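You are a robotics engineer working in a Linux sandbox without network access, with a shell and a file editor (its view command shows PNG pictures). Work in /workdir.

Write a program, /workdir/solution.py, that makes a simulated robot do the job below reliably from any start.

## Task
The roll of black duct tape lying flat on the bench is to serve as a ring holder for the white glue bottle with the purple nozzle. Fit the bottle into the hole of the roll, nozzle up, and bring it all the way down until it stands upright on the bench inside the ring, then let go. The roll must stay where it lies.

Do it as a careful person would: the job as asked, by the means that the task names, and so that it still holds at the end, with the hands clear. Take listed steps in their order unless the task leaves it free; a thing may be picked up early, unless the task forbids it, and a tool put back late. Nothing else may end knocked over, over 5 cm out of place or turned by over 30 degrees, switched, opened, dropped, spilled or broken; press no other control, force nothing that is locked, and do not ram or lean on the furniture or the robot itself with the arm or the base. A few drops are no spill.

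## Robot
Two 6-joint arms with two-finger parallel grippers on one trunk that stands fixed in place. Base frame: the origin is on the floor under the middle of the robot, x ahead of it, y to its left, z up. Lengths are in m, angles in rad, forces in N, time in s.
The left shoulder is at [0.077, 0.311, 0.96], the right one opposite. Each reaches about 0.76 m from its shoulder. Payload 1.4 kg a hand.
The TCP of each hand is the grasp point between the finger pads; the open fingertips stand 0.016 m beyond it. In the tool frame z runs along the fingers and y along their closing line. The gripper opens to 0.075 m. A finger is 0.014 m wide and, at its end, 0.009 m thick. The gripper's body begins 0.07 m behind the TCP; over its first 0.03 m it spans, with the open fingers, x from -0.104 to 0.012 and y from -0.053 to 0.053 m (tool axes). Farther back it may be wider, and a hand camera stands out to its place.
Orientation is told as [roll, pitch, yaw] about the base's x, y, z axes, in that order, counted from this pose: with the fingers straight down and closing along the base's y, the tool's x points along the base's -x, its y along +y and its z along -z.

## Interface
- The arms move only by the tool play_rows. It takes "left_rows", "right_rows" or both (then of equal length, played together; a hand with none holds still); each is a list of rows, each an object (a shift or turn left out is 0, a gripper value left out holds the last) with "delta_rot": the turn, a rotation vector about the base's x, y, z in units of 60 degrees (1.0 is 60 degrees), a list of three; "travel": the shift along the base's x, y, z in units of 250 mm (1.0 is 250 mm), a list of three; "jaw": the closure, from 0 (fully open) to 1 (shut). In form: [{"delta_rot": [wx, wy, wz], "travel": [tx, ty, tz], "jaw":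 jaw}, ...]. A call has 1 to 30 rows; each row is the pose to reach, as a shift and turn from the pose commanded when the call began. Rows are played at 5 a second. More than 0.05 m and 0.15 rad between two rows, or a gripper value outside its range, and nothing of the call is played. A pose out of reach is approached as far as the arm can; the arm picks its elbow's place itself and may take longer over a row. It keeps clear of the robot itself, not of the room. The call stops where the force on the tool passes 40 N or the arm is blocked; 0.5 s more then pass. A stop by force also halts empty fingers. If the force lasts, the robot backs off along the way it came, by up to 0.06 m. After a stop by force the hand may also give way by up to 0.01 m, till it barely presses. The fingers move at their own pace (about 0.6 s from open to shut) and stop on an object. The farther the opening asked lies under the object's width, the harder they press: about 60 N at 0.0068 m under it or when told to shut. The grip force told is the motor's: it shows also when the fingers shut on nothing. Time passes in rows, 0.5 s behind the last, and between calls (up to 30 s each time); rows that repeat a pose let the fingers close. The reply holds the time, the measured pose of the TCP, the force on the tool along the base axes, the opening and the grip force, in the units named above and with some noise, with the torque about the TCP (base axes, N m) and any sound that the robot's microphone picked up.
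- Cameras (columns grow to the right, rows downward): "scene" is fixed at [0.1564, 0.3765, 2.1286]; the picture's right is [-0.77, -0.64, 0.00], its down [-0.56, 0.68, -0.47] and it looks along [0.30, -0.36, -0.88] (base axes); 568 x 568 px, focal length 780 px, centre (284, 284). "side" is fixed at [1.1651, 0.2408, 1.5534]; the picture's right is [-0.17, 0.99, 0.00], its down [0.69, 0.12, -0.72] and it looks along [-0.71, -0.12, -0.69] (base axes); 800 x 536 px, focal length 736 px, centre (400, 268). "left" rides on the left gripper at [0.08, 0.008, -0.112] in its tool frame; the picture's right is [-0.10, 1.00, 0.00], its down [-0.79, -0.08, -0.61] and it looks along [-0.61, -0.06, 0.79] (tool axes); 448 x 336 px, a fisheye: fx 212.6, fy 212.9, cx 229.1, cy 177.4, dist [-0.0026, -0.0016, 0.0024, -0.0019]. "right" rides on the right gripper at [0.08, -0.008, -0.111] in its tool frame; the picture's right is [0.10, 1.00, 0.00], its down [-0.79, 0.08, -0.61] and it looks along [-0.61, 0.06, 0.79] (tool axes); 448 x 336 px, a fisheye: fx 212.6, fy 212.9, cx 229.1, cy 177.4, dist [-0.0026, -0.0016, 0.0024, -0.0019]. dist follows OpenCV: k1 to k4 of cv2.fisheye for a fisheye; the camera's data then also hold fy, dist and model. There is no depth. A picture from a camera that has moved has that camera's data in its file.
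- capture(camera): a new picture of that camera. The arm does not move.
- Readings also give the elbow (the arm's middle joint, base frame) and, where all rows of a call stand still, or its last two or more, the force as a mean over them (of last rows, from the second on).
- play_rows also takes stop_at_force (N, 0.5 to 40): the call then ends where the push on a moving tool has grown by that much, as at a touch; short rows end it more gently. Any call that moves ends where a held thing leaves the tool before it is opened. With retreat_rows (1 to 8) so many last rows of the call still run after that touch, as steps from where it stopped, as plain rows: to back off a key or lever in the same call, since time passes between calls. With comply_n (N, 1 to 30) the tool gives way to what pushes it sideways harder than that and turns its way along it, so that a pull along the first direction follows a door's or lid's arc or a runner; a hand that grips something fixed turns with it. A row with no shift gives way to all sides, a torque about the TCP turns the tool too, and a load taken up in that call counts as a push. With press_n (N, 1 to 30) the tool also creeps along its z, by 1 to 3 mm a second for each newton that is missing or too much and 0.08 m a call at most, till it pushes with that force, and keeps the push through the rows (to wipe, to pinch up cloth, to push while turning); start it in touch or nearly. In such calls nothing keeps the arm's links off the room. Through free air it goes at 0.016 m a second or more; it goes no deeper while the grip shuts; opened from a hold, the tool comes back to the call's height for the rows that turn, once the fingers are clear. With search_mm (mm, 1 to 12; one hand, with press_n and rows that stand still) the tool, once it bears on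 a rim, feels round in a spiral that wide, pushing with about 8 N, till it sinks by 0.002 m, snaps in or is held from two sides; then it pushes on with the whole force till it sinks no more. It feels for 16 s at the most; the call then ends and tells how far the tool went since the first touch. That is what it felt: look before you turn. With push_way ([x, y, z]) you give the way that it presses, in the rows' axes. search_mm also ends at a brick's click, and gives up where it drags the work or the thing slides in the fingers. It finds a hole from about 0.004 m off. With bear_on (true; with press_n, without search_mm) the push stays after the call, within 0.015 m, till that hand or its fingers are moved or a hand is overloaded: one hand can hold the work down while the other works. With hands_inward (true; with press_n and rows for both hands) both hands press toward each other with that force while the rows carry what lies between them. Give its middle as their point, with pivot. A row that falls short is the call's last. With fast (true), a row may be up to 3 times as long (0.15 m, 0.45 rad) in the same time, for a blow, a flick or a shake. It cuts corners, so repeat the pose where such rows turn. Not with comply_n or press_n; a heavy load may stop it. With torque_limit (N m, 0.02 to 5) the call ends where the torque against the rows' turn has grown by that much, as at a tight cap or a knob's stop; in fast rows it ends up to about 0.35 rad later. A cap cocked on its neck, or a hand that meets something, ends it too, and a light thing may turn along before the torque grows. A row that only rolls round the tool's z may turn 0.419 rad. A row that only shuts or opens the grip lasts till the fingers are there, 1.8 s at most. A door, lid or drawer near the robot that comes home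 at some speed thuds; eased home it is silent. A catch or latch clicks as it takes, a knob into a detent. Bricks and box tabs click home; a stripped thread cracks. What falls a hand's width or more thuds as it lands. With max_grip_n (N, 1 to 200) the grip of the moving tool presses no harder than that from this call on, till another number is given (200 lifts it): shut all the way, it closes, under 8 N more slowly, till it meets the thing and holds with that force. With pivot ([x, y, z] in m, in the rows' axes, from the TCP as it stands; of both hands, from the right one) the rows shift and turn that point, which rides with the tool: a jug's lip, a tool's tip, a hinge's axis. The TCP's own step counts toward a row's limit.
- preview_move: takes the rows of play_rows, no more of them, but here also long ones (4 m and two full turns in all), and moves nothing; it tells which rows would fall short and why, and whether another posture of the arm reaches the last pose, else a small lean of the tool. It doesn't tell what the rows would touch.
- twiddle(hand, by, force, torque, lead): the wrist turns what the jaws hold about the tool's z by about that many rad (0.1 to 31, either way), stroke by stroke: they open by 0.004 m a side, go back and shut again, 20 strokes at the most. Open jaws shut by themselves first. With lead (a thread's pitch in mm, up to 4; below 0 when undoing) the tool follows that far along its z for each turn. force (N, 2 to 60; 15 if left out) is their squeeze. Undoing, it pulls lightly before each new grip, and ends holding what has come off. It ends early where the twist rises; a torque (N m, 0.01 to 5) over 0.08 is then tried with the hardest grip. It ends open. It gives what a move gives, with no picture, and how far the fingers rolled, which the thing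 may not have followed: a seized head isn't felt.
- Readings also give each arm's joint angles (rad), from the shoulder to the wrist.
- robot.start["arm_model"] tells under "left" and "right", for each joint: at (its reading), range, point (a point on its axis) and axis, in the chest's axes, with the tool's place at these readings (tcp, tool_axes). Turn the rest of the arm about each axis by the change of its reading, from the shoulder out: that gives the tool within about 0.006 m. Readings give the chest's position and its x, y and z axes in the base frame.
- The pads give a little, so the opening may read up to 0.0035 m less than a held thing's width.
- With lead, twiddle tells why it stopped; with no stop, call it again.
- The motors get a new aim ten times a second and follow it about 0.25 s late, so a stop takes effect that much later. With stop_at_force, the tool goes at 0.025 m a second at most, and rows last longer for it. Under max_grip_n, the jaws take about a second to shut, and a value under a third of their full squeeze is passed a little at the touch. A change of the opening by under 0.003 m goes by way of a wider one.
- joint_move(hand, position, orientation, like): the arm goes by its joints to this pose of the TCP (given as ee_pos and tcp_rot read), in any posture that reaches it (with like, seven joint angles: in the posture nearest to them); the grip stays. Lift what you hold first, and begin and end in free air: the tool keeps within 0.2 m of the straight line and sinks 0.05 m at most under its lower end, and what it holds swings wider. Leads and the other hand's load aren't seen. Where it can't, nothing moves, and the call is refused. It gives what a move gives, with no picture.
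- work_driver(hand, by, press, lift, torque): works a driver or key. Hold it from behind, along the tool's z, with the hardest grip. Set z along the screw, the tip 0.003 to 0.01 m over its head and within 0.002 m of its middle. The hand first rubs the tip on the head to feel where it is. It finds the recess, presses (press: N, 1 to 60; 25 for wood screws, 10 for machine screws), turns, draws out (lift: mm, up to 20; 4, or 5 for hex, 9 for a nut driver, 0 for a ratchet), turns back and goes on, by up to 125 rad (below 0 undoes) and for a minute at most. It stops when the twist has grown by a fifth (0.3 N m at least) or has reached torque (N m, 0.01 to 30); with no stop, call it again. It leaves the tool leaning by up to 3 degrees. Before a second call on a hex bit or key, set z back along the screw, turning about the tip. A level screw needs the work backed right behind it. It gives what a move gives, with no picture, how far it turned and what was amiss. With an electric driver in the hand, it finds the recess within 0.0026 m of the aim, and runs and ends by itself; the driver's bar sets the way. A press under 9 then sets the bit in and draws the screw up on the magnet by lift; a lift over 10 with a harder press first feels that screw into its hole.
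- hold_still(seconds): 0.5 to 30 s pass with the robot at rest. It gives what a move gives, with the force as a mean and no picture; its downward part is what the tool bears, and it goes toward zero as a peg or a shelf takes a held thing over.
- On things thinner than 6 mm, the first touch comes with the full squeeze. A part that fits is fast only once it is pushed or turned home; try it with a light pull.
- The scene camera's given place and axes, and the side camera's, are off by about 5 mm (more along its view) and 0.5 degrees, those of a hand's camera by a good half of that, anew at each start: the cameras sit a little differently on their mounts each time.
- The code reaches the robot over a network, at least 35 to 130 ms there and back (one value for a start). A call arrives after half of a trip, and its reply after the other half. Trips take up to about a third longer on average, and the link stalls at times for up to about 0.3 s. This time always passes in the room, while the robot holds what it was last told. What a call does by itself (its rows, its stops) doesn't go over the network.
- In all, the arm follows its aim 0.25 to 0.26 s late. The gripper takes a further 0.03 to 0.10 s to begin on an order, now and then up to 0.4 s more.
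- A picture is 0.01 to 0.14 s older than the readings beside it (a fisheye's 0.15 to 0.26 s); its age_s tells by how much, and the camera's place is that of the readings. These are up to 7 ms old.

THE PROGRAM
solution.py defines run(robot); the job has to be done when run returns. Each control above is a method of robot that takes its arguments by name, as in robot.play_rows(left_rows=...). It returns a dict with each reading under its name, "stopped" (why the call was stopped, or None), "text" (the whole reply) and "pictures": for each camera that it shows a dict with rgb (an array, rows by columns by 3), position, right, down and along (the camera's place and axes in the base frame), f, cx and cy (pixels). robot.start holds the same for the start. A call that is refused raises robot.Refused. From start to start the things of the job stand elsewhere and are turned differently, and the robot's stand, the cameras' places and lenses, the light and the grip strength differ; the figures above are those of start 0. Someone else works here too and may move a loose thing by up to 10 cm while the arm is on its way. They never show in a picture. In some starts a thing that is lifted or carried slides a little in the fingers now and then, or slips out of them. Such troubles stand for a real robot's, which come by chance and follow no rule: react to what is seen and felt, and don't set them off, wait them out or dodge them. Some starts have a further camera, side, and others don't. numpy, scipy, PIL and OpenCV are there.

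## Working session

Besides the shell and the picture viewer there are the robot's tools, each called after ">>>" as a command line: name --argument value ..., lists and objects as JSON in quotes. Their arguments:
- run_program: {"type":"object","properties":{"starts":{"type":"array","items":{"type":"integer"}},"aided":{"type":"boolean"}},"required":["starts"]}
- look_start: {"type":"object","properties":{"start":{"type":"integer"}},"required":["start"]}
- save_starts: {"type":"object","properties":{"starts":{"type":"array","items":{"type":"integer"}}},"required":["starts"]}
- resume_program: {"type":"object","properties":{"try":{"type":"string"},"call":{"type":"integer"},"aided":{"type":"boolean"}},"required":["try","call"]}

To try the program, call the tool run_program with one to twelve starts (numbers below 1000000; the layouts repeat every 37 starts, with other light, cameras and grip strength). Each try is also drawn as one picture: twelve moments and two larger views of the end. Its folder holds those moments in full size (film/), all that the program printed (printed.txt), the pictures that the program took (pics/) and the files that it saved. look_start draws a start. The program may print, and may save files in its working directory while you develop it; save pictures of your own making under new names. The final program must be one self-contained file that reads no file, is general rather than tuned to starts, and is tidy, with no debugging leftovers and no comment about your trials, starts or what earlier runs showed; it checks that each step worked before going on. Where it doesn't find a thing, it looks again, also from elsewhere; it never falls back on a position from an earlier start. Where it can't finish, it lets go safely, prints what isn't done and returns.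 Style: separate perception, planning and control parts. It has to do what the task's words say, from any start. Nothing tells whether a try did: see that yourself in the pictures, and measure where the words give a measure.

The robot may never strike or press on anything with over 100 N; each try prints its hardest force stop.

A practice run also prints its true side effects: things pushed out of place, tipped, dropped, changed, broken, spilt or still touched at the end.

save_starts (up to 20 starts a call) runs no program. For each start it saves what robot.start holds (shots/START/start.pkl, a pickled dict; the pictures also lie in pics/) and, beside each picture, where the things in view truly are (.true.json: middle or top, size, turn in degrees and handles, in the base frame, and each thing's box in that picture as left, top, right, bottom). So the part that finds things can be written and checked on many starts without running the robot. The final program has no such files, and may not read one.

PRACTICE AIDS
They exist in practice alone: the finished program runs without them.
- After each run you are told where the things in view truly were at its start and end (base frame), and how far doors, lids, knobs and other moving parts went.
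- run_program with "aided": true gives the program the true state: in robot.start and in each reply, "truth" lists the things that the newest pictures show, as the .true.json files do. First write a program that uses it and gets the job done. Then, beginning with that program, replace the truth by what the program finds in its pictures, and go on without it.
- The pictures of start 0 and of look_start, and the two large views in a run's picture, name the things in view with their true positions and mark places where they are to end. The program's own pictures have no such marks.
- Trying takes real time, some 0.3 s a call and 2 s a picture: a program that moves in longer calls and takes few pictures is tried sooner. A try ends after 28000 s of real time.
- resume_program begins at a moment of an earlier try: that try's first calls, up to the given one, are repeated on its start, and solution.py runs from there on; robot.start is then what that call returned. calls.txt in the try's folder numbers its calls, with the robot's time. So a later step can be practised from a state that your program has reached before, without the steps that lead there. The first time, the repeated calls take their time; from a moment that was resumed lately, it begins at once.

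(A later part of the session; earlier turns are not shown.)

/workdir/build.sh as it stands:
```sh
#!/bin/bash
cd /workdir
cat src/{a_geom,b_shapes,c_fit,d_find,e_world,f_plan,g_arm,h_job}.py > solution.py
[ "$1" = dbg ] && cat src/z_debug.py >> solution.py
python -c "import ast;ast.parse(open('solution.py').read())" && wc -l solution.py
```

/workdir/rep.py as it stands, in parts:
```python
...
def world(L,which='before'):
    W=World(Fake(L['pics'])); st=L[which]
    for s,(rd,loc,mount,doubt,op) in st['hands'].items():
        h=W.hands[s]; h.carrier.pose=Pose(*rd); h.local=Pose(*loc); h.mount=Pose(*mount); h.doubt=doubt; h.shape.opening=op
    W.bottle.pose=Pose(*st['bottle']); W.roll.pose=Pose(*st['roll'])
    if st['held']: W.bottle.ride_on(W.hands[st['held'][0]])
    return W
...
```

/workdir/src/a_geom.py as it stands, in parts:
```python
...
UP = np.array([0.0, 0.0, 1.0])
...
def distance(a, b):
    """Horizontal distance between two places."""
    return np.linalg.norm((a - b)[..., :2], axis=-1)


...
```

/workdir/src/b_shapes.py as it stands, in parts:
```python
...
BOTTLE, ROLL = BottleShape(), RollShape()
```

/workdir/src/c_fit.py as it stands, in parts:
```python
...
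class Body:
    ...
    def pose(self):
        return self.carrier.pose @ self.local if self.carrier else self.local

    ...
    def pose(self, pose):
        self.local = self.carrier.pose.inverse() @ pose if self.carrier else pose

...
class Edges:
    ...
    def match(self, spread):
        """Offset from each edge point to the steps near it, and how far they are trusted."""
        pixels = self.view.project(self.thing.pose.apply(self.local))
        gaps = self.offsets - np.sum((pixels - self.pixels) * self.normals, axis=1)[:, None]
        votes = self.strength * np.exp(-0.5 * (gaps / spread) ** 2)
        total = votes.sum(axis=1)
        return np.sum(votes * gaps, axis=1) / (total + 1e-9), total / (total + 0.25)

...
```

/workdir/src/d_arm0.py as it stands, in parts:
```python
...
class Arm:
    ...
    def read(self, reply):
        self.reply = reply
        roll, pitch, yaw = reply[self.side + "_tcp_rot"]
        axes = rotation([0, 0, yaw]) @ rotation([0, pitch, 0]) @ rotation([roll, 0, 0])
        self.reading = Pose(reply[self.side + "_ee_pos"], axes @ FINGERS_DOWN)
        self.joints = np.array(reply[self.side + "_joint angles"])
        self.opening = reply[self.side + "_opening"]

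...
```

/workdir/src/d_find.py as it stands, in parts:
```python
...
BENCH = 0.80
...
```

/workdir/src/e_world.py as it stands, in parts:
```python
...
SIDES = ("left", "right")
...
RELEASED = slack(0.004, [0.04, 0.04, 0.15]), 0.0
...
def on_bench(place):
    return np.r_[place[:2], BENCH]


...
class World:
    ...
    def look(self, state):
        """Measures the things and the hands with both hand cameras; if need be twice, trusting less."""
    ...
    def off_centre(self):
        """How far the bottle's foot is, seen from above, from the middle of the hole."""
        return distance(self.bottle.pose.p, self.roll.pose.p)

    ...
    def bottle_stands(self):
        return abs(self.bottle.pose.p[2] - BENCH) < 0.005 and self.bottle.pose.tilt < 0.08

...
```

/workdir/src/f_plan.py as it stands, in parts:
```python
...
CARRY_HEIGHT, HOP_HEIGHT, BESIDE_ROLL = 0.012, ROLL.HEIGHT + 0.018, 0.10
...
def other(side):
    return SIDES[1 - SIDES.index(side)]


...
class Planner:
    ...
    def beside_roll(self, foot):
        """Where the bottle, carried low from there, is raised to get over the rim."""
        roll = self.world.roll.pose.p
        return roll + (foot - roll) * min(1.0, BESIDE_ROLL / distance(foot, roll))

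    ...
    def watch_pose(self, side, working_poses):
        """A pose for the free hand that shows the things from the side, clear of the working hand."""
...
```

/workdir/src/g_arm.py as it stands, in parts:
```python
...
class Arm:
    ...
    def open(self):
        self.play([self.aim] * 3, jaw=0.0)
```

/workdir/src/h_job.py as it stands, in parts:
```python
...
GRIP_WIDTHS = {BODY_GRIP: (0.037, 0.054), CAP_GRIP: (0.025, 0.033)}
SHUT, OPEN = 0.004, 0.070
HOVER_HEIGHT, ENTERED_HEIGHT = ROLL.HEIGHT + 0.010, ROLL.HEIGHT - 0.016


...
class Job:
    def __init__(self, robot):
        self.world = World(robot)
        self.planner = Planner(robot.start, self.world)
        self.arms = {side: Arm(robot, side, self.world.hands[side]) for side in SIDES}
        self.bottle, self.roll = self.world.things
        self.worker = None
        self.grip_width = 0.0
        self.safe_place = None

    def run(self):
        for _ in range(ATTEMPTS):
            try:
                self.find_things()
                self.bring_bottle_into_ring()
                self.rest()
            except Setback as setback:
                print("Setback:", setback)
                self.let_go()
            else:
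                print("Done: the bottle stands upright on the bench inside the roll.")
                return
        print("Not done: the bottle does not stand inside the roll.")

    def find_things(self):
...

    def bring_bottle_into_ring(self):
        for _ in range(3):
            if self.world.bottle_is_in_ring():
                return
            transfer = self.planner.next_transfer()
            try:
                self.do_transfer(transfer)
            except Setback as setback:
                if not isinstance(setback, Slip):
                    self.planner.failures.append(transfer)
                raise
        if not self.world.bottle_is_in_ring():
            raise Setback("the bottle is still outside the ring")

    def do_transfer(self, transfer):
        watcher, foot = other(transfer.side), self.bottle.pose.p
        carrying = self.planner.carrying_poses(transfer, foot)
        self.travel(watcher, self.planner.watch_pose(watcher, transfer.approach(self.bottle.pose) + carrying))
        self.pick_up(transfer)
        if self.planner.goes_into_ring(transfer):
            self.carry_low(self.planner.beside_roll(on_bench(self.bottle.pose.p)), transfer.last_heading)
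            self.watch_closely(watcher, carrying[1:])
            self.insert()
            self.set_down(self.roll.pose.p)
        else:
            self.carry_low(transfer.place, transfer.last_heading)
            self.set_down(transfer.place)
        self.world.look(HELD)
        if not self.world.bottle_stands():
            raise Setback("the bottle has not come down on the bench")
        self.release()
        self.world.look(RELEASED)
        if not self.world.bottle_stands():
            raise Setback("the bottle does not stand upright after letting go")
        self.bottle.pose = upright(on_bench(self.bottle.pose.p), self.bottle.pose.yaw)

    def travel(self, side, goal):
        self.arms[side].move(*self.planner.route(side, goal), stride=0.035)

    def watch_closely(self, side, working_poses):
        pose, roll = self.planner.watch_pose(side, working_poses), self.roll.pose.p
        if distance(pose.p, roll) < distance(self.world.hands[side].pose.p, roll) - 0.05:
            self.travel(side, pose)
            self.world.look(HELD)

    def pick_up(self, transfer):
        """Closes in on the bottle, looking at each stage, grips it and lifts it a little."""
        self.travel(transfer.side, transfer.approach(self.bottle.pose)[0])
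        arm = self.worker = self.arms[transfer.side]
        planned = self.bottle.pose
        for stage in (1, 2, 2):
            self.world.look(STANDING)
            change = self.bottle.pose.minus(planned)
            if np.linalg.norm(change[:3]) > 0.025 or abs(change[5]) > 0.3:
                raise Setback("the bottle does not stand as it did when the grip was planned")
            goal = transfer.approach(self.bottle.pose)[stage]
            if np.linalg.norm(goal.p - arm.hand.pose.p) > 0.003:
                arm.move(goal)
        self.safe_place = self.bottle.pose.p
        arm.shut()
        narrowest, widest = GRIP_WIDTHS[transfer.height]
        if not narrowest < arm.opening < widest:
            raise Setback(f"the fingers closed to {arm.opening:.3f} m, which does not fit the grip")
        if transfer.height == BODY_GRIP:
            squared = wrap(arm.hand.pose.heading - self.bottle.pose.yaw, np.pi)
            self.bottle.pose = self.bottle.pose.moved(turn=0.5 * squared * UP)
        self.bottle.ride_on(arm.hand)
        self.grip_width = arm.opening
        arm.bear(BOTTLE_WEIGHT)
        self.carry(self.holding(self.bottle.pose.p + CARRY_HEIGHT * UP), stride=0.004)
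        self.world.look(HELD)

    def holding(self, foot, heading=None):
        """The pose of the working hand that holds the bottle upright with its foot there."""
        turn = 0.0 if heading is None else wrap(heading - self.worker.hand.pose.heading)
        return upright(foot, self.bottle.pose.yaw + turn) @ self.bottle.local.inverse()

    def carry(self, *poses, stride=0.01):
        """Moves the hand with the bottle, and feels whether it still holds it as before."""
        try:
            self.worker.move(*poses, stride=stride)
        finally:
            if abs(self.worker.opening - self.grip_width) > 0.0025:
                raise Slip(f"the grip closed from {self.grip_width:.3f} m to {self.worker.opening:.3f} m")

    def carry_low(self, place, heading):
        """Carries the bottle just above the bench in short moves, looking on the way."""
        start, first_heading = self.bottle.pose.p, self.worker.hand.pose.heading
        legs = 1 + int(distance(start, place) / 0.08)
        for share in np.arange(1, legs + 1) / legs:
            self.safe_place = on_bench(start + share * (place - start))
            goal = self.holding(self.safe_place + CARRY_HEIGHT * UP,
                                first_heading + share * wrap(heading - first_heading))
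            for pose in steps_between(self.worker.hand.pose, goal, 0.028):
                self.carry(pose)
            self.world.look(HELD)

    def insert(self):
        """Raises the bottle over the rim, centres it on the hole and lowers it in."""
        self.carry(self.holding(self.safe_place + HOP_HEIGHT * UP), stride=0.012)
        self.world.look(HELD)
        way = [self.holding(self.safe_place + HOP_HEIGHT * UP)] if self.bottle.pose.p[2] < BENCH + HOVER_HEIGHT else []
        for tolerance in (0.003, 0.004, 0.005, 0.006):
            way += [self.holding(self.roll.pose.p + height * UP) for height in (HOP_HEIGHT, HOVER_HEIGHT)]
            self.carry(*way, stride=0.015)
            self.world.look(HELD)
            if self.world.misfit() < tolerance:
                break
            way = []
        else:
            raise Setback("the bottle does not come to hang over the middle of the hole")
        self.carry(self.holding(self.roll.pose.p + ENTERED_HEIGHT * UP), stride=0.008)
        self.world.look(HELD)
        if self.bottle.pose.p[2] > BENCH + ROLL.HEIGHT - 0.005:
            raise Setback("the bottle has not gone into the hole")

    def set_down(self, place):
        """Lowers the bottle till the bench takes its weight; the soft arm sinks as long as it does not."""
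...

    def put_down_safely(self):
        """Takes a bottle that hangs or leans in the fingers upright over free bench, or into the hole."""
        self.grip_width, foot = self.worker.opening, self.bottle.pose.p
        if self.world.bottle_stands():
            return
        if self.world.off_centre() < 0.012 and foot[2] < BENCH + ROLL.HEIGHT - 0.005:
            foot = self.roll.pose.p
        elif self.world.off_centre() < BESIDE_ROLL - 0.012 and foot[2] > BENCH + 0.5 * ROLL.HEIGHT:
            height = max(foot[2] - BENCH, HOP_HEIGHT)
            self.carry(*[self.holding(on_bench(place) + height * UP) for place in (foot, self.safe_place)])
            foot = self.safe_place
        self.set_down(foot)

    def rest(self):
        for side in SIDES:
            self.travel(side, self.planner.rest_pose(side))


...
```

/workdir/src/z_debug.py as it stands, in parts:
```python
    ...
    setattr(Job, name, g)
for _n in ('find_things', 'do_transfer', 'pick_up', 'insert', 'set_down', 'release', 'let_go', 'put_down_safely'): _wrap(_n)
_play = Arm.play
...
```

View /workdir/runs/013_start0/film.png

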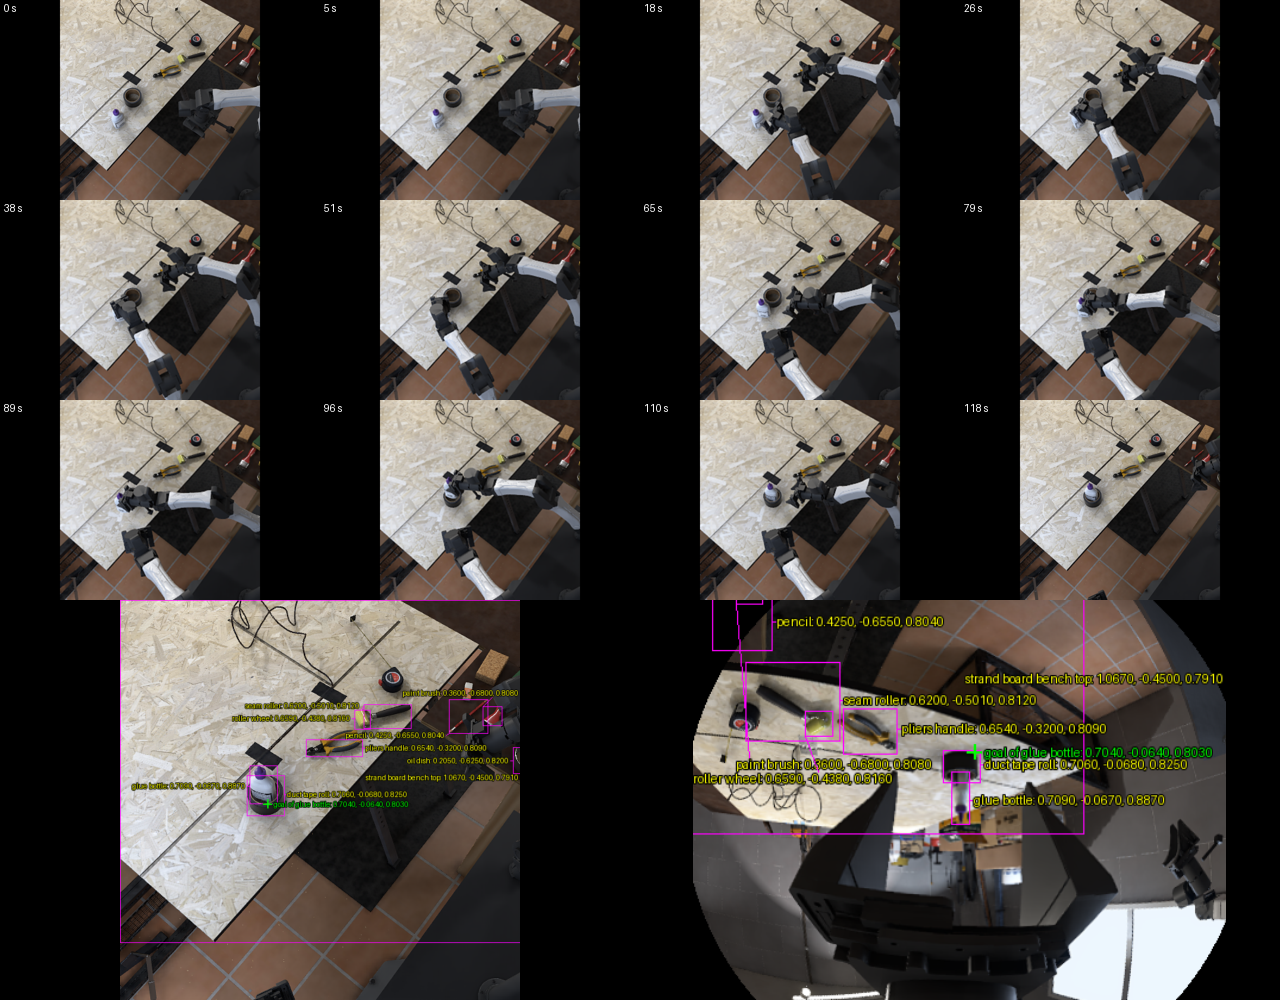

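>>> run_program --starts '[39,41,42,44,45,47,48,49,51,52,53,54]' --aided true

```text
start 39: the program ran to its end; ended at 70 s after 47 calls; force stops 0; side effects: none; picture: runs/014_start39/film.png
truly, at the start (base frame, m): glue bottle middle [0.553, 0.183, 0.887], turned -98.0 degrees; strand board bench top middle [1.017, -0.35, 0.791], turned -90.0 degrees; duct tape roll middle [0.557, -0.04, 0.825], turned -52.0 degrees; pliers handle middle [0.604, -0.22, 0.809], turned to 0.0 degrees (shut 0.0, open 28.0); pliers middle [0.63, -0.223, 0.808], turned -121.0 degrees
truly, at the end (base frame, m): glue bottle middle [0.56, -0.038, 0.887], turned -135.0 degrees; strand board bench top middle [1.017, -0.35, 0.791], turned -90.0 degrees; duct tape roll middle [0.557, -0.04, 0.825], turned -52.0 degrees; pencil middle [0.375, -0.555, 0.804], turned -98.0 degrees; paint brush middle [0.31, -0.58, 0.808], turned 94.0 degrees; oil dish middle [0.155, -0.525, 0.82], turned -90.0 degrees; seam roller middle [0.569, -0.401, 0.812], turned -122.0 degrees; beeswax block middle [0.225, -0.64, 0.811], turned -78.0 degrees; roller wheel middle [0.608, -0.339, 0.816], turned to -0.2 degrees (shut 0.0, open 360.0); eraser middle [0.425, -0.63, 0.806], turned -65.0 degrees; pliers handle middle [0.604, -0.22, 0.809], turned to 0.0 degrees (shut 0.0, open 28.0); tape measure middle [0.623, -0.509, 0.817], turned -21.0 degrees; pliers middle [0.63, -0.223, 0.808], turned -121.0 degrees
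truly, parts that move: pliers handle turns from 0 (shut) to 28 (open) degrees: 0 at the start, 0 to 0 on the way, 0 at the end; roller wheel turns from 0 (shut) to 360 (open) degrees: -0.2 at the start, -0.2 to -0.2 on the way, -0.2 at the end
right h0.084 dip20 65>38
Done: the bottle stands upright on the bench inside the roll.

start 41: the program ran to its end; ended at 108 s after 75 calls; force stops 0; side effects: none; picture: runs/014_start41/film.png
truly, at the start (base frame, m): glue bottle middle [0.56, 0.21, 0.887], turned -110.0 degrees; strand board bench top middle [1.017, -0.4, 0.791], turned -90.0 degrees; duct tape roll middle [0.594, -0.08, 0.825], turned -52.0 degrees; pliers handle middle [0.604, -0.27, 0.809], turned to 0.0 degrees (shut 0.0, open 28.0)
truly, at the end (base frame, m): glue bottle middle [0.598, -0.08, 0.887], turned -160.0 degrees; strand board bench top middle [1.017, -0.4, 0.791], turned -90.0 degrees; duct tape roll middle [0.594, -0.08, 0.825], turned -52.0 degrees; oil dish middle [0.155, -0.575, 0.82], turned -90.0 degrees; pencil middle [0.375, -0.605, 0.804], turned -98.0 degrees; paint brush middle [0.31, -0.63, 0.808], turned 94.0 degrees; seam roller middle [0.569, -0.451, 0.812], turned -122.0 degrees; roller wheel middle [0.608, -0.389, 0.816], turned to -0.2 degrees (shut 0.0, open 360.0); pliers handle middle [0.604, -0.27, 0.809], turned to 0.0 degrees (shut 0.0, open 28.0); beeswax block middle [0.225, -0.69, 0.811], turned -78.0 degrees; pliers middle [0.63, -0.273, 0.808], turned -121.0 degrees; eraser middle [0.425, -0.68, 0.806], turned -65.0 degrees; tape measure middle [0.623, -0.559, 0.817], turned -21.0 degrees
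truly, parts that move: pliers handle turns from 0 (shut) to 28 (open) degrees: 0 at the start, 0 to 0 on the way, 0 at the end; roller wheel turns from 0 (shut) to 360 (open) degrees: -0.2 at the start, -0.2 to -0.2 on the way, -0.2 at the end; tape release button slides from 0 (shut) to 3 (open) mm: -0 at the start, -0 to -0 on the way, -0 at the end
left h0.141 dip25 -0>-27
right h0.084 dip25 41>22
Done: the bottle stands upright on the bench inside the roll.

start 42: the program ran to its end; ended at 64 s after 42 calls; force stops 0; side effects: none; picture: runs/014_start42/film.png
truly, at the start (base frame, m): glue bottle middle [0.543, -0.026, 0.887], turned -17.0 degrees; strand board bench top middle [1.017, -0.45, 0.791], turned -90.0 degrees; duct tape roll middle [0.585, -0.141, 0.825], turned -52.0 degrees; pliers handle middle [0.604, -0.32, 0.809], turned to 0.0 degrees (shut 0.0, open 28.0); pliers middle [0.63, -0.323, 0.808], turned -121.0 degrees; roller wheel middle [0.608, -0.439, 0.816], turned to -0.2 degrees (shut 0.0, open 360.0); seam roller middle [0.569, -0.501, 0.812], turned -122.0 degrees
truly, at the end (base frame, m): glue bottle middle [0.586, -0.142, 0.887], turned -36.0 degrees; strand board bench top middle [1.017, -0.45, 0.791], turned -90.0 degrees; duct tape roll middle [0.585, -0.141, 0.825], turned -52.0 degrees; seam roller middle [0.569, -0.501, 0.812], turned -122.0 degrees; pliers handle middle [0.604, -0.32, 0.809], turned to 0.0 degrees (shut 0.0, open 28.0); roller wheel middle [0.608, -0.439, 0.816], turned to -0.2 degrees (shut 0.0, open 360.0); pencil middle [0.375, -0.655, 0.804], turned -98.0 degrees; oil dish middle [0.155, -0.625, 0.82], turned -90.0 degrees; pliers middle [0.63, -0.323, 0.808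], turned -121.0 degrees; paint brush middle [0.31, -0.68, 0.808], turned 94.0 degrees
truly, parts that move: pliers handle turns from 0 (shut) to 28 (open) degrees: 0 at the start, 0 to 0 on the way, 0 at the end; roller wheel turns from 0 (shut) to 360 (open) degrees: -0.2 at the start, -0.2 to -0.2 on the way, -0.2 at the end; tape release button slides from 0 (shut) to 3 (open) mm: -0 at the start, -0 to -0 on the way, -0 at the end
left h0.084 dip25 -24>-40
Done: the bottle stands upright on the bench inside the roll.

start 44: the program ran to its end; ended at 69 s after 48 calls; force stops 0; side effects: none; picture: runs/014_start44/film.png
truly, at the start (base frame, m): glue bottle middle [0.678, 0.126, 0.887], turned 24.0 degrees; strand board bench top middle [1.017, -0.4, 0.791], turned -90.0 degrees; duct tape roll middle [0.56, -0.031, 0.825], turned -52.0 degrees; pliers handle middle [0.604, -0.27, 0.809], turned to 0.0 degrees (shut 0.0, open 28.0)
truly, at the end (base frame, m): glue bottle middle [0.562, -0.033, 0.887], turned -16.0 degrees; strand board bench top middle [1.017, -0.4, 0.791], turned -90.0 degrees; duct tape roll middle [0.56, -0.031, 0.825], turned -52.0 degrees; pencil middle [0.375, -0.605, 0.804], turned -98.0 degrees; paint brush middle [0.31, -0.63, 0.808], turned 94.0 degrees; oil dish middle [0.155, -0.575, 0.82], turned -90.0 degrees; seam roller middle [0.569, -0.451, 0.812], turned -122.0 degrees; roller wheel middle [0.608, -0.389, 0.816], turned to -0.2 degrees (shut 0.0, open 360.0); pliers handle middle [0.604, -0.27, 0.809], turned to 0.0 degrees (shut 0.0, open 28.0); eraser middle [0.425, -0.68, 0.806], turned -65.0 degrees; pliers middle [0.63, -0.273, 0.808], turned -121.0 degrees; tape measure middle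 [0.623, -0.559, 0.817], turned -21.0 degrees
truly, parts that move: pliers handle turns from 0 (shut) to 28 (open) degrees: 0 at the start, 0 to 0 on the way, 0 at the end; roller wheel turns from 0 (shut) to 360 (open) degrees: -0.2 at the start, -0.2 to -0.2 on the way, -0.2 at the end
left h0.084 dip25 14>-24
Done: the bottle stands upright on the bench inside the roll.

start 45: the program ran to its end; ended at 71 s after 48 calls; force stops 0; side effects: none; picture: runs/014_start45/film.png
truly, at the start (base frame, m): glue bottle middle [0.591, 0.166, 0.887], turned 101.0 degrees; strand board bench top middle [1.067, -0.4, 0.791], turned -90.0 degrees; duct tape roll middle [0.631, -0.062, 0.825], turned -52.0 degrees
truly, at the end (base frame, m): glue bottle middle [0.633, -0.064, 0.887], turned 139.0 degrees; strand board bench top middle [1.067, -0.4, 0.791], turned -90.0 degrees; duct tape roll middle [0.631, -0.062, 0.825], turned -52.0 degrees; paint brush middle [0.36, -0.63, 0.808], turned 94.0 degrees; pencil middle [0.425, -0.605, 0.804], turned -98.0 degrees; seam roller middle [0.62, -0.451, 0.812], turned -122.0 degrees; roller wheel middle [0.659, -0.388, 0.816], turned to -0.2 degrees (shut 0.0, open 360.0); eraser middle [0.475, -0.68, 0.806], turned -65.0 degrees; pliers handle middle [0.654, -0.27, 0.809], turned to 0.0 degrees (shut 0.0, open 28.0)
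truly, parts that move: pliers handle turns from 0 (shut) to 28 (open) degrees: 0 at the start, 0 to 0 on the way, 0 at the end; roller wheel turns from 0 (shut) to 360 (open) degrees: -0.2 at the start, -0.2 to -0.2 on the way, -0.2 at the end; tape release button slides from 0 (shut) to 3 (open) mm: -0 at the start, -0 to -0 on the way, -0 at the end
left h0.084 dip25 -64>-32
Done: the bottle stands upright on the bench inside the roll.

start 47: the program ran to its end; ended at 76 s after 52 calls; force stops 0; side effects: none; picture: runs/014_start47/film.png
truly, at the start (base frame, m): glue bottle middle [0.575, 0.25, 0.887], turned 24.0 degrees; strand board bench top middle [1.017, -0.35, 0.791], turned -90.0 degrees; duct tape roll middle [0.604, -0.043, 0.825], turned -52.0 degrees; pliers handle middle [0.604, -0.22, 0.809], turned to 0.0 degrees (shut 0.0, open 28.0); pliers middle [0.63, -0.223, 0.808], turned -121.0 degrees
truly, at the end (base frame, m): glue bottle middle [0.605, -0.043, 0.887], turned -20.0 degrees; strand board bench top middle [1.017, -0.35, 0.791], turned -90.0 degrees; duct tape roll middle [0.604, -0.043, 0.825], turned -52.0 degrees; oil dish middle [0.155, -0.525, 0.82], turned -90.0 degrees; paint brush middle [0.31, -0.58, 0.808], turned 94.0 degrees; pencil middle [0.375, -0.555, 0.804], turned -98.0 degrees; seam roller middle [0.569, -0.401, 0.812], turned -122.0 degrees; eraser middle [0.425, -0.63, 0.806], turned -65.0 degrees; roller wheel middle [0.608, -0.339, 0.816], turned to -0.2 degrees (shut 0.0, open 360.0); pliers handle middle [0.604, -0.22, 0.809], turned to 0.0 degrees (shut 0.0, open 28.0); tape measure middle [0.623, -0.509, 0.817], turned -21.0 degrees; pliers middle [0.63, -0.223, 0.808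], turned -121.0 degrees; tape release button middle [0.646, -0.482, 0.817], slid to -0.0 (shut 0.0, open 0.003)
truly, parts that move: pliers handle turns from 0 (shut) to 28 (open) degrees: 0 at the start, 0 to 0 on the way, 0 at the end; roller wheel turns from 0 (shut) to 360 (open) degrees: -0.2 at the start, -0.2 to -0.2 on the way, -0.2 at the end; tape release button slides from 0 (shut) to 3 (open) mm: -0 at the start, -0 to -0 on the way, -0 at the end; measuring tape slides from 0 (shut) to 50 (open) mm: 44 at the start, 44 to 44 on the way, 44 at the end
left h0.084 dip25 14>-22
Done: the bottle stands upright on the bench inside the roll.

start 48: the program ran to its end; ended at 68 s after 46 calls; force stops 0; side effects: none; picture: runs/014_start48/film.png
truly, at the start (base frame, m): glue bottle middle [0.706, 0.178, 0.887], turned 12.0 degrees; strand board bench top middle [1.067, -0.35, 0.791], turned -90.0 degrees; duct tape roll middle [0.627, -0.013, 0.825], turned -52.0 degrees
truly, at the end (base frame, m): glue bottle middle [0.63, -0.014, 0.887], turned -18.0 degrees; strand board bench top middle [1.067, -0.35, 0.791], turned -90.0 degrees; duct tape roll middle [0.628, -0.013, 0.825], turned -52.0 degrees; oil dish middle [0.205, -0.525, 0.82], turned -90.0 degrees; paint brush middle [0.36, -0.58, 0.808], turned 94.0 degrees; pencil middle [0.425, -0.555, 0.804], turned -98.0 degrees; beeswax block middle [0.275, -0.64, 0.811], turned -78.0 degrees; seam roller middle [0.62, -0.401, 0.812], turned -122.0 degrees; eraser middle [0.475, -0.63, 0.806], turned -65.0 degrees; roller wheel middle [0.659, -0.338, 0.816], turned to -0.2 degrees (shut 0.0, open 360.0); pliers handle middle [0.654, -0.22, 0.809], turned to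 0.0 degrees (shut 0.0, open 28.0); spray bottle trigger middle [0.149, -0.766, 1.025], turned to -0.0 degrees (shut 0.0, open 20.0); spray bottle middle [0.185, -0.76, 0.935], turned 10.0 degrees
truly, parts that move: pliers handle turns from 0 (shut) to 28 (open) degrees: 0 at the start, 0 to 0 on the way, 0 at the end; roller wheel turns from 0 (shut) to 360 (open) degrees: -0.2 at the start, -0.2 to -0.2 on the way, -0.2 at the end; tape release button slides from 0 (shut) to 3 (open) mm: -0 at the start, -0 to -0 on the way, -0 at the end; spray bottle trigger turns from 0 (shut) to 20 (open) degrees: -0 at the start, -0 to -0 on the way, -0 at the end
left h0.084 dip25 9>-20
Done: the bottle stands upright on the bench inside the roll.

start 49: the program ran to its end; ended at 69 s after 44 calls; force stops 0; side effects: none; picture: runs/014_start49/film.png
truly, at the start (base frame, m): glue bottle middle [0.614, -0.019, 0.887], turned -120.0 degrees; strand board bench top middle [1.067, -0.45, 0.791], turned -90.0 degrees; duct tape roll middle [0.655, -0.142, 0.825], turned -52.0 degrees; pliers handle middle [0.654, -0.32, 0.809], turned to 0.0 degrees (shut 0.0, open 28.0)
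truly, at the end (base frame, m): glue bottle middle [0.659, -0.141, 0.887], turned -144.0 degrees; strand board bench top middle [1.067, -0.45, 0.791], turned -90.0 degrees; duct tape roll middle [0.656, -0.142, 0.825], turned -52.0 degrees; oil dish middle [0.205, -0.625, 0.82], turned -90.0 degrees; pencil middle [0.425, -0.655, 0.804], turned -98.0 degrees; paint brush middle [0.36, -0.68, 0.808], turned 94.0 degrees; seam roller middle [0.619, -0.501, 0.812], turned -122.0 degrees; pliers handle middle [0.654, -0.32, 0.809], turned to 0.0 degrees (shut 0.0, open 28.0); roller wheel middle [0.658, -0.439, 0.816], turned to -0.2 degrees (shut 0.0, open 360.0); pliers middle [0.68, -0.323, 0.808], turned -121.0 degrees
truly, parts that move: pliers handle turns from 0 (shut) to 28 (open) degrees: 0 at the start, 0 to 0 on the way, 0 at the end; roller wheel turns from 0 (shut) to 360 (open) degrees: -0.2 at the start, -0.2 to -0.2 on the way, -0.2 at the end
right h0.084 dip25 47>25
Done: the bottle stands upright on the bench inside the roll.

start 51: the program ran to its end; ended at 112 s after 77 calls; force stops 0; side effects: none; picture: runs/014_start51/film.png
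truly, at the start (base frame, m): glue bottle middle [0.639, -0.025, 0.887], turned -55.0 degrees; strand board bench top middle [1.067, -0.45, 0.791], turned -90.0 degrees; duct tape roll middle [0.638, -0.149, 0.825], turned -52.0 degrees; pliers handle middle [0.654, -0.32, 0.809], turned to 0.0 degrees (shut 0.0, open 28.0)
truly, at the end (base frame, m): glue bottle middle [0.642, -0.15, 0.887], turned -9.0 degrees; strand board bench top middle [1.067, -0.45, 0.791], turned -90.0 degrees; duct tape roll middle [0.638, -0.149, 0.825], turned -52.0 degrees; oil dish middle [0.205, -0.625, 0.82], turned -90.0 degrees; pencil middle [0.425, -0.655, 0.804], turned -98.0 degrees; paint brush middle [0.36, -0.68, 0.808], turned 94.0 degrees; seam roller middle [0.619, -0.501, 0.812], turned -122.0 degrees; pliers handle middle [0.654, -0.32, 0.809], turned to 0.0 degrees (shut 0.0, open 28.0); roller wheel middle [0.658, -0.439, 0.816], turned to -0.2 degrees (shut 0.0, open 360.0); pliers middle [0.68, -0.323, 0.808], turned -121.0 degrees; beeswax block middle [0.275, -0.74, 0.811], turned -78.0 degrees
truly, parts that move: pliers handle turns from 0 (shut) to 28 (open) degrees: 0 at the start, 0 to 0 on the way, 0 at the end; roller wheel turns from 0 (shut) to 360 (open) degrees: -0.2 at the start, -0.2 to -0.2 on the way, -0.2 at the end; tape release button slides from 0 (shut) to 3 (open) mm: -0 at the start, -0 to -0 on the way, -0 at the end; measuring tape slides from 0 (shut) to 50 (open) mm: 44 at the start, 44 to 44 on the way, 44 at the end
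left h0.141 dip25 -40>-20
right h0.084 dip25 -15>5
Done: the bottle stands upright on the bench inside the roll.

start 52: the program ran to its end; ended at 70 s after 50 calls; force stops 0; side effects: none; picture: runs/014_start52/film.png
truly, at the start (base frame, m): glue bottle middle [0.629, 0.122, 0.887], turned -65.0 degrees; strand board bench top middle [1.117, -0.4, 0.791], turned -90.0 degrees; duct tape roll middle [0.648, -0.068, 0.825], turned -52.0 degrees
truly, at the end (base frame, m): glue bottle middle [0.648, -0.07, 0.887], turned -37.0 degrees; strand board bench top middle [1.117, -0.4, 0.791], turned -90.0 degrees; duct tape roll middle [0.648, -0.068, 0.825], turned -52.0 degrees; oil dish middle [0.255, -0.575, 0.82], turned -90.0 degrees; paint brush middle [0.41, -0.63, 0.808], turned 94.0 degrees; pencil middle [0.475, -0.605, 0.804], turned -98.0 degrees; beeswax block middle [0.325, -0.69, 0.811], turned -78.0 degrees; seam roller middle [0.67, -0.451, 0.812], turned -122.0 degrees; eraser middle [0.525, -0.68, 0.806], turned -65.0 degrees
truly, parts that move: pliers handle turns from 0 (shut) to 28 (open) degrees: 0 at the start, 0 to 0 on the way, 0 at the end; roller wheel turns from 0 (shut) to 360 (open) degrees: -0.2 at the start, -0.2 to -0.2 on the way, -0.2 at the end; tape release button slides from 0 (shut) to 3 (open) mm: -0 at the start, -0 to -0 on the way, -0 at the end
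left h0.084 dip20 -58>-33
Done: the bottle stands upright on the bench inside the roll.

start 53: the program ran to its end; ended at 65 s after 44 calls; force stops 0; side effects: none; picture: runs/014_start53/film.png
truly, at the start (base frame, m): glue bottle middle [0.615, 0.118, 0.887], turned -168.0 degrees; strand board bench top middle [1.017, -0.35, 0.791], turned -90.0 degrees; duct tape roll middle [0.594, -0.043, 0.825], turned -52.0 degrees; pliers handle middle [0.604, -0.22, 0.809], turned to 0.0 degrees (shut 0.0, open 28.0); pliers middle [0.63, -0.223, 0.808], turned -121.0 degrees
truly, at the end (base frame, m): glue bottle middle [0.594, -0.044, 0.887], turned 167.0 degrees; strand board bench top middle [1.017, -0.35, 0.791], turned -90.0 degrees; duct tape roll middle [0.594, -0.043, 0.825], turned -52.0 degrees; pencil middle [0.375, -0.555, 0.804], turned -98.0 degrees; oil dish middle [0.155, -0.525, 0.82], turned -90.0 degrees; paint brush middle [0.31, -0.58, 0.808], turned 94.0 degrees; seam roller middle [0.569, -0.401, 0.812], turned -122.0 degrees; beeswax block middle [0.225, -0.64, 0.811], turned -78.0 degrees; eraser middle [0.425, -0.63, 0.806], turned -65.0 degrees; roller wheel middle [0.608, -0.339, 0.816], turned to -0.2 degrees (shut 0.0, open 360.0); pliers handle middle [0.604, -0.22, 0.809], turned to 0.0 degrees (shut 0.0, open 28.0); tape measure middle [0.623, -0.509, 0.817], turned -21.0 degrees; pliers middle [0.63, -0.223, 0.808], turned -121.0 degrees; tape release button middle [0.646, -0.482, 0.817], slid to -0.0 (shut 0.0, open 0.003); sponge middle [0.31, -0.75, 0.816]
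truly, parts that move: pliers handle turns from 0 (shut) to 28 (open) degrees: 0 at the start, 0 to 0 on the way, 0 at the end; roller wheel turns from 0 (shut) to 360 (open) degrees: -0.2 at the start, -0.2 to -0.2 on the way, -0.2 at the end; tape release button slides from 0 (shut) to 3 (open) mm: -0 at the start, -0 to -0 on the way, -0 at the end; measuring tape slides from 0 (shut) to 50 (open) mm: 44 at the start, 44 to 44 on the way, 44 at the end
left h0.084 dip25 2>-22
Done: the bottle stands upright on the bench inside the roll.

start 54: the program ran to its end; ended at 154 s after 101 calls; force stops 0; side effects: none; picture: runs/014_start54/film.png
truly, at the start (base frame, m): glue bottle middle [0.704, 0.145, 0.887], turned 87.0 degrees; strand board bench top middle [1.067, -0.4, 0.791], turned -90.0 degrees; duct tape roll middle [0.642, -0.052, 0.825], turned -52.0 degrees
truly, at the end (base frame, m): glue bottle middle [0.646, -0.051, 0.887], turned 23.0 degrees; strand board bench top middle [1.067, -0.4, 0.791], turned -90.0 degrees; duct tape roll middle [0.642, -0.052, 0.825], turned -52.0 degrees; oil dish middle [0.205, -0.575, 0.82], turned -90.0 degrees; paint brush middle [0.36, -0.63, 0.808], turned 94.0 degrees; pencil middle [0.425, -0.605, 0.804], turned -98.0 degrees; seam roller middle [0.619, -0.451, 0.812], turned -122.0 degrees; beeswax block middle [0.275, -0.69, 0.811], turned -78.0 degrees; roller wheel middle [0.658, -0.389, 0.816], turned to -0.2 degrees (shut 0.0, open 360.0); eraser middle [0.475, -0.68, 0.806], turned -65.0 degrees; pliers handle middle [0.654, -0.27, 0.809], turned to 0.0 degrees (shut 0.0, open 28.0)
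truly, parts that move: pliers handle turns from 0 (shut) to 28 (open) degrees: 0 at the start, 0 to 0 on the way, 0 at the end; roller wheel turns from 0 (shut) to 360 (open) degrees: -0.2 at the start, -0.2 to -0.2 on the way, -0.2 at the end; tape release button slides from 0 (shut) to 3 (open) mm: -0 at the start, -0 to -0 on the way, -0 at the end
left h0.141 dip15 16>-43
Setback: the grip closed from 0.029 m to 0.013 m
left h0.141 dip15 5>-43
right h0.084 dip20 29>23
Done: the bottle stands upright on the bench inside the roll.
```

```bash
cd /workdir && cat > edit.py <<'EOF'
def sub(path, old, new, count=1):
    path='/workdir/src/'+path if '/' not in path else path
    s=open(path).read()
    assert s.count(old)>=1, (path, old)
    if count==1: assert s.count(old)==1, (path, old, s.count(old))
    open(path,'w').write(s.replace(old,new))
def between(path, first, last, new):
    path='/workdir/src/'+path if '/' not in path else path
    s=open(path).read(); a=s.index(first); b=s.index(last,a+1) if last else len(s)
    open(path,'w').write(s[:a]+new+s[b:])
EOF
python - <<'EOF'
from edit import *
p='h_job.py'
sub(p,"        self.safe_place = None\n","        self.bench_places = []\n")
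sub(p,"""                self.find_things()
                self.bring_bottle_into_ring()""","""                self.find_things()
                if self.world.off_centre() < ROLL.OUTER + 0.015:
                    self.inspect()
                self.bring_bottle_into_ring()""")
sub(p,"    def bring_bottle_into_ring(self):",'''    def inspect(self):
        """Looks from close by at a bottle that seems to be in the ring."""
        for side in SIDES:
            self.travel(side, self.planner.watch_pose(side, [self.world.hands[other(side)].pose]))
        self.world.look(RELEASED)

    def bring_bottle_into_ring(self):''')
sub(p,"        self.safe_place = self.bottle.pose.p\n","        self.bench_places += [self.roll.pose.p, on_bench(self.bottle.pose.p)]\n")
sub(p,"""            self.safe_place = on_bench(start + share * (place - start))
            goal = self.holding(self.safe_place + CARRY_HEIGHT * UP,""","""            self.bench_places.append(on_bench(start + share * (place - start)))
            goal = self.holding(self.bench_places[-1] + CARRY_HEIGHT * UP,""")
sub(p,"""            self.carry_low(self.planner.beside_roll(on_bench(self.bottle.pose.p)), transfer.last_heading)
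            self.watch_closely(watcher, carrying[1:])
            self.insert()""","""            beside = self.planner.beside_roll(on_bench(self.bottle.pose.p))
            self.carry_low(beside, transfer.last_heading)
            self.watch_closely(watcher, carrying[1:])
            self.insert(beside)""")
sub(p,"def insert(self):","def insert(self, beside):")
sub(p,"self.carry(self.holding(self.safe_place + HOP_HEIGHT * UP), stride=0.012)","self.carry(self.holding(beside + HOP_HEIGHT * UP), stride=0.012)")
sub(p,"way = [self.holding(self.safe_place + HOP_HEIGHT * UP)]","way = [self.holding(beside + HOP_HEIGHT * UP)]")
between(p,"    def put_down_safely(self):","    def rest(self):",'''    def put_down_safely(self):
        """Takes a bottle that hangs or leans in the fingers upright over free bench, or into the hole."""
        self.grip_width, foot, roll = self.worker.opening, self.bottle.pose.p, self.roll.pose.p
        if self.world.bottle_stands():
            return
        if distance(foot, roll) < 0.012 and foot[2] < BENCH + ROLL.HEIGHT - 0.005:
            foot = roll
        elif distance(foot, roll) < CLEAR_OF_ROLL and foot[2] > BENCH + 0.5 * ROLL.HEIGHT:
            free = max(reversed(self.bench_places), key=lambda place: min(distance(place, roll), CLEAR_OF_ROLL))
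            height = max(foot[2] - BENCH, HOP_HEIGHT)
            self.carry(*[self.holding(on_bench(place) + height * UP) for place in (foot, free)])
            foot = free
        self.set_down(foot)

''')
sub(p,"SHUT, OPEN = 0.004, 0.070\n","SHUT, OPEN = 0.004, 0.070\nCLEAR_OF_ROLL = BESIDE_ROLL - 0.012\n")
sub('z_debug.py',"'find_things', 'do_transfer',","'find_things', 'inspect', 'do_transfer',")
EOF
./build.sh dbg
cat > stat.py <<'EOF'
import sys,glob,re,pickle,numpy as np
for run in [r for p in sys.argv[1:] for r in sorted(glob.glob('runs/'+p),key=lambda s:(s[:8],int(s.split('start')[1])))]:
    T=open(run+'/trace.txt').read().split('\n'); pr=open(run+'/printed.txt').read().strip().split('\n')
    P,S=pickle.load(open(run+'/plays.pkl','rb'))
    tr=[p['tr'] for p in P if p['tr'][0] and p['tr'][1]]
    out=''
    if tr:
        r0=np.array(tr[0][1]['centre']); rm=max(np.linalg.norm(np.array(r['centre'])-r0) for b,r in tr)
        b,r=tr[-1]; off=np.array(b['centre'])-r['centre']
        over=[(b['centre'][2]-0.8873-0.0497) for b,r in tr if 0.008<np.hypot(*(np.array(b['centre'])-r['centre'])[:2])<0.065]
        hov=[np.hypot(*(np.array(b['centre'])-r['centre'])[:2]) for b,r in tr if np.hypot(*(np.array(b['centre'])-r['centre'])[:2])<0.03 and b['centre'][2]>0.937]
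        out=f"roll{1000*rm:.0f} end{1000*np.hypot(*off[:2]):.0f} tilt{max(b['tilt'] for b,r in tr)} minz{1000*min(over,default=0.099):.0f} hov{[round(1000*h) for h in hov]}"
    L=[l for l in T if re.match(r'\s*[\d.]+ look',l)]
    ag=np.array([[float(x) for x in re.findall(r'(-?\d\.\d\d)/(\d+)',l)[k]] for l in L for k in range(4)]).reshape(-1,4,2)
    rl=ag[:,[1,3]].reshape(-1,2); bo=(ag[:,[0,2],0]*(ag[:,[0,2],1]+10)).sum(1)/(ag[:,[0,2],1].sum(1)+10)
    E=np.array([[float(x) for x in re.search(r'err \[(.*?)\]',l).group(1).split()] for l in L if 'err [' in l] or [[0,0,0]])
    print(run[5:],f"t{P[-1]['t']:.0f}",out,f"looks{len(L)} minroll{rl[rl[:,1]>60,0].min():.2f} minbot{bo.min():.2f} err{np.abs(E).max():.1f}",'stops',sum(bool(p['stopped']) for p in P),'setbacks',sum(l.startswith(('Setb','While')) for l in pr),pr[-1][:8])
EOF
mv stat.py stats.py; python stats.py '013*' '014*'
```

```text
1431 solution.py
013_start0 t118 roll0 end3 tilt3 minz99 hov[4, 3] looks18 minroll0.34 minbot0.42 err1.5 stops 0 setbacks 0 Done: th
013_start37 t119 roll0 end3 tilt3 minz99 hov[2] looks17 minroll0.45 minbot0.41 err2.3 stops 0 setbacks 0 Done: th
014_start39 t70 roll0 end4 tilt1 minz99 hov[1] looks11 minroll0.47 minbot0.40 err7.9 stops 0 setbacks 0 Done: th
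014_start41 t108 roll0 end4 tilt2 minz99 hov[4] looks18 minroll0.31 minbot0.46 err5.3 stops 0 setbacks 0 Done: th
014_start42 t64 roll0 end1 tilt2 minz99 hov[1] looks10 minroll0.45 minbot0.40 err3.2 stops 0 setbacks 0 Done: th
014_start44 t69 roll0 end3 tilt2 minz99 hov[1] looks11 minroll0.48 minbot0.39 err2.0 stops 0 setbacks 0 Done: th
014_start45 t71 roll0 end3 tilt5 minz99 hov[1] looks11 minroll0.50 minbot0.40 err14.1 stops 0 setbacks 0 Done: th
014_start47 t76 roll0 end1 tilt2 minz99 hov[1] looks12 minroll0.48 minbot0.44 err3.4 stops 0 setbacks 0 Done: th
014_start48 t68 roll1 end2 tilt1 minz99 hov[2] looks11 minroll0.48 minbot0.43 err1.8 stops 0 setbacks 0 Done: th
014_start49 t69 roll1 end3 tilt1 minz99 hov[5] looks10 minroll0.39 minbot0.39 err3.6 stops 0 setbacks 0 Done: th
014_start51 t112 roll0 end4 tilt2 minz99 hov[3, 3] looks19 minroll0.41 minbot0.46 err4.0 stops 0 setbacks 0 Done: th
014_start52 t70 roll0 end2 tilt2 minz99 hov[5, 2] looks12 minroll0.42 minbot0.40 err6.1 stops 0 setbacks 0 Done: th
014_start53 t65 roll0 end1 tilt1 minz99 hov[4] looks10 minroll0.48 minbot0.45 err3.6 stops 0 setbacks 0 Done: th
014_start54 t154 roll0 end4 tilt2 minz99 hov[0] looks23 minroll0.32 minbot0.45 err2.5 stops 0 setbacks 1 Done: th
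```

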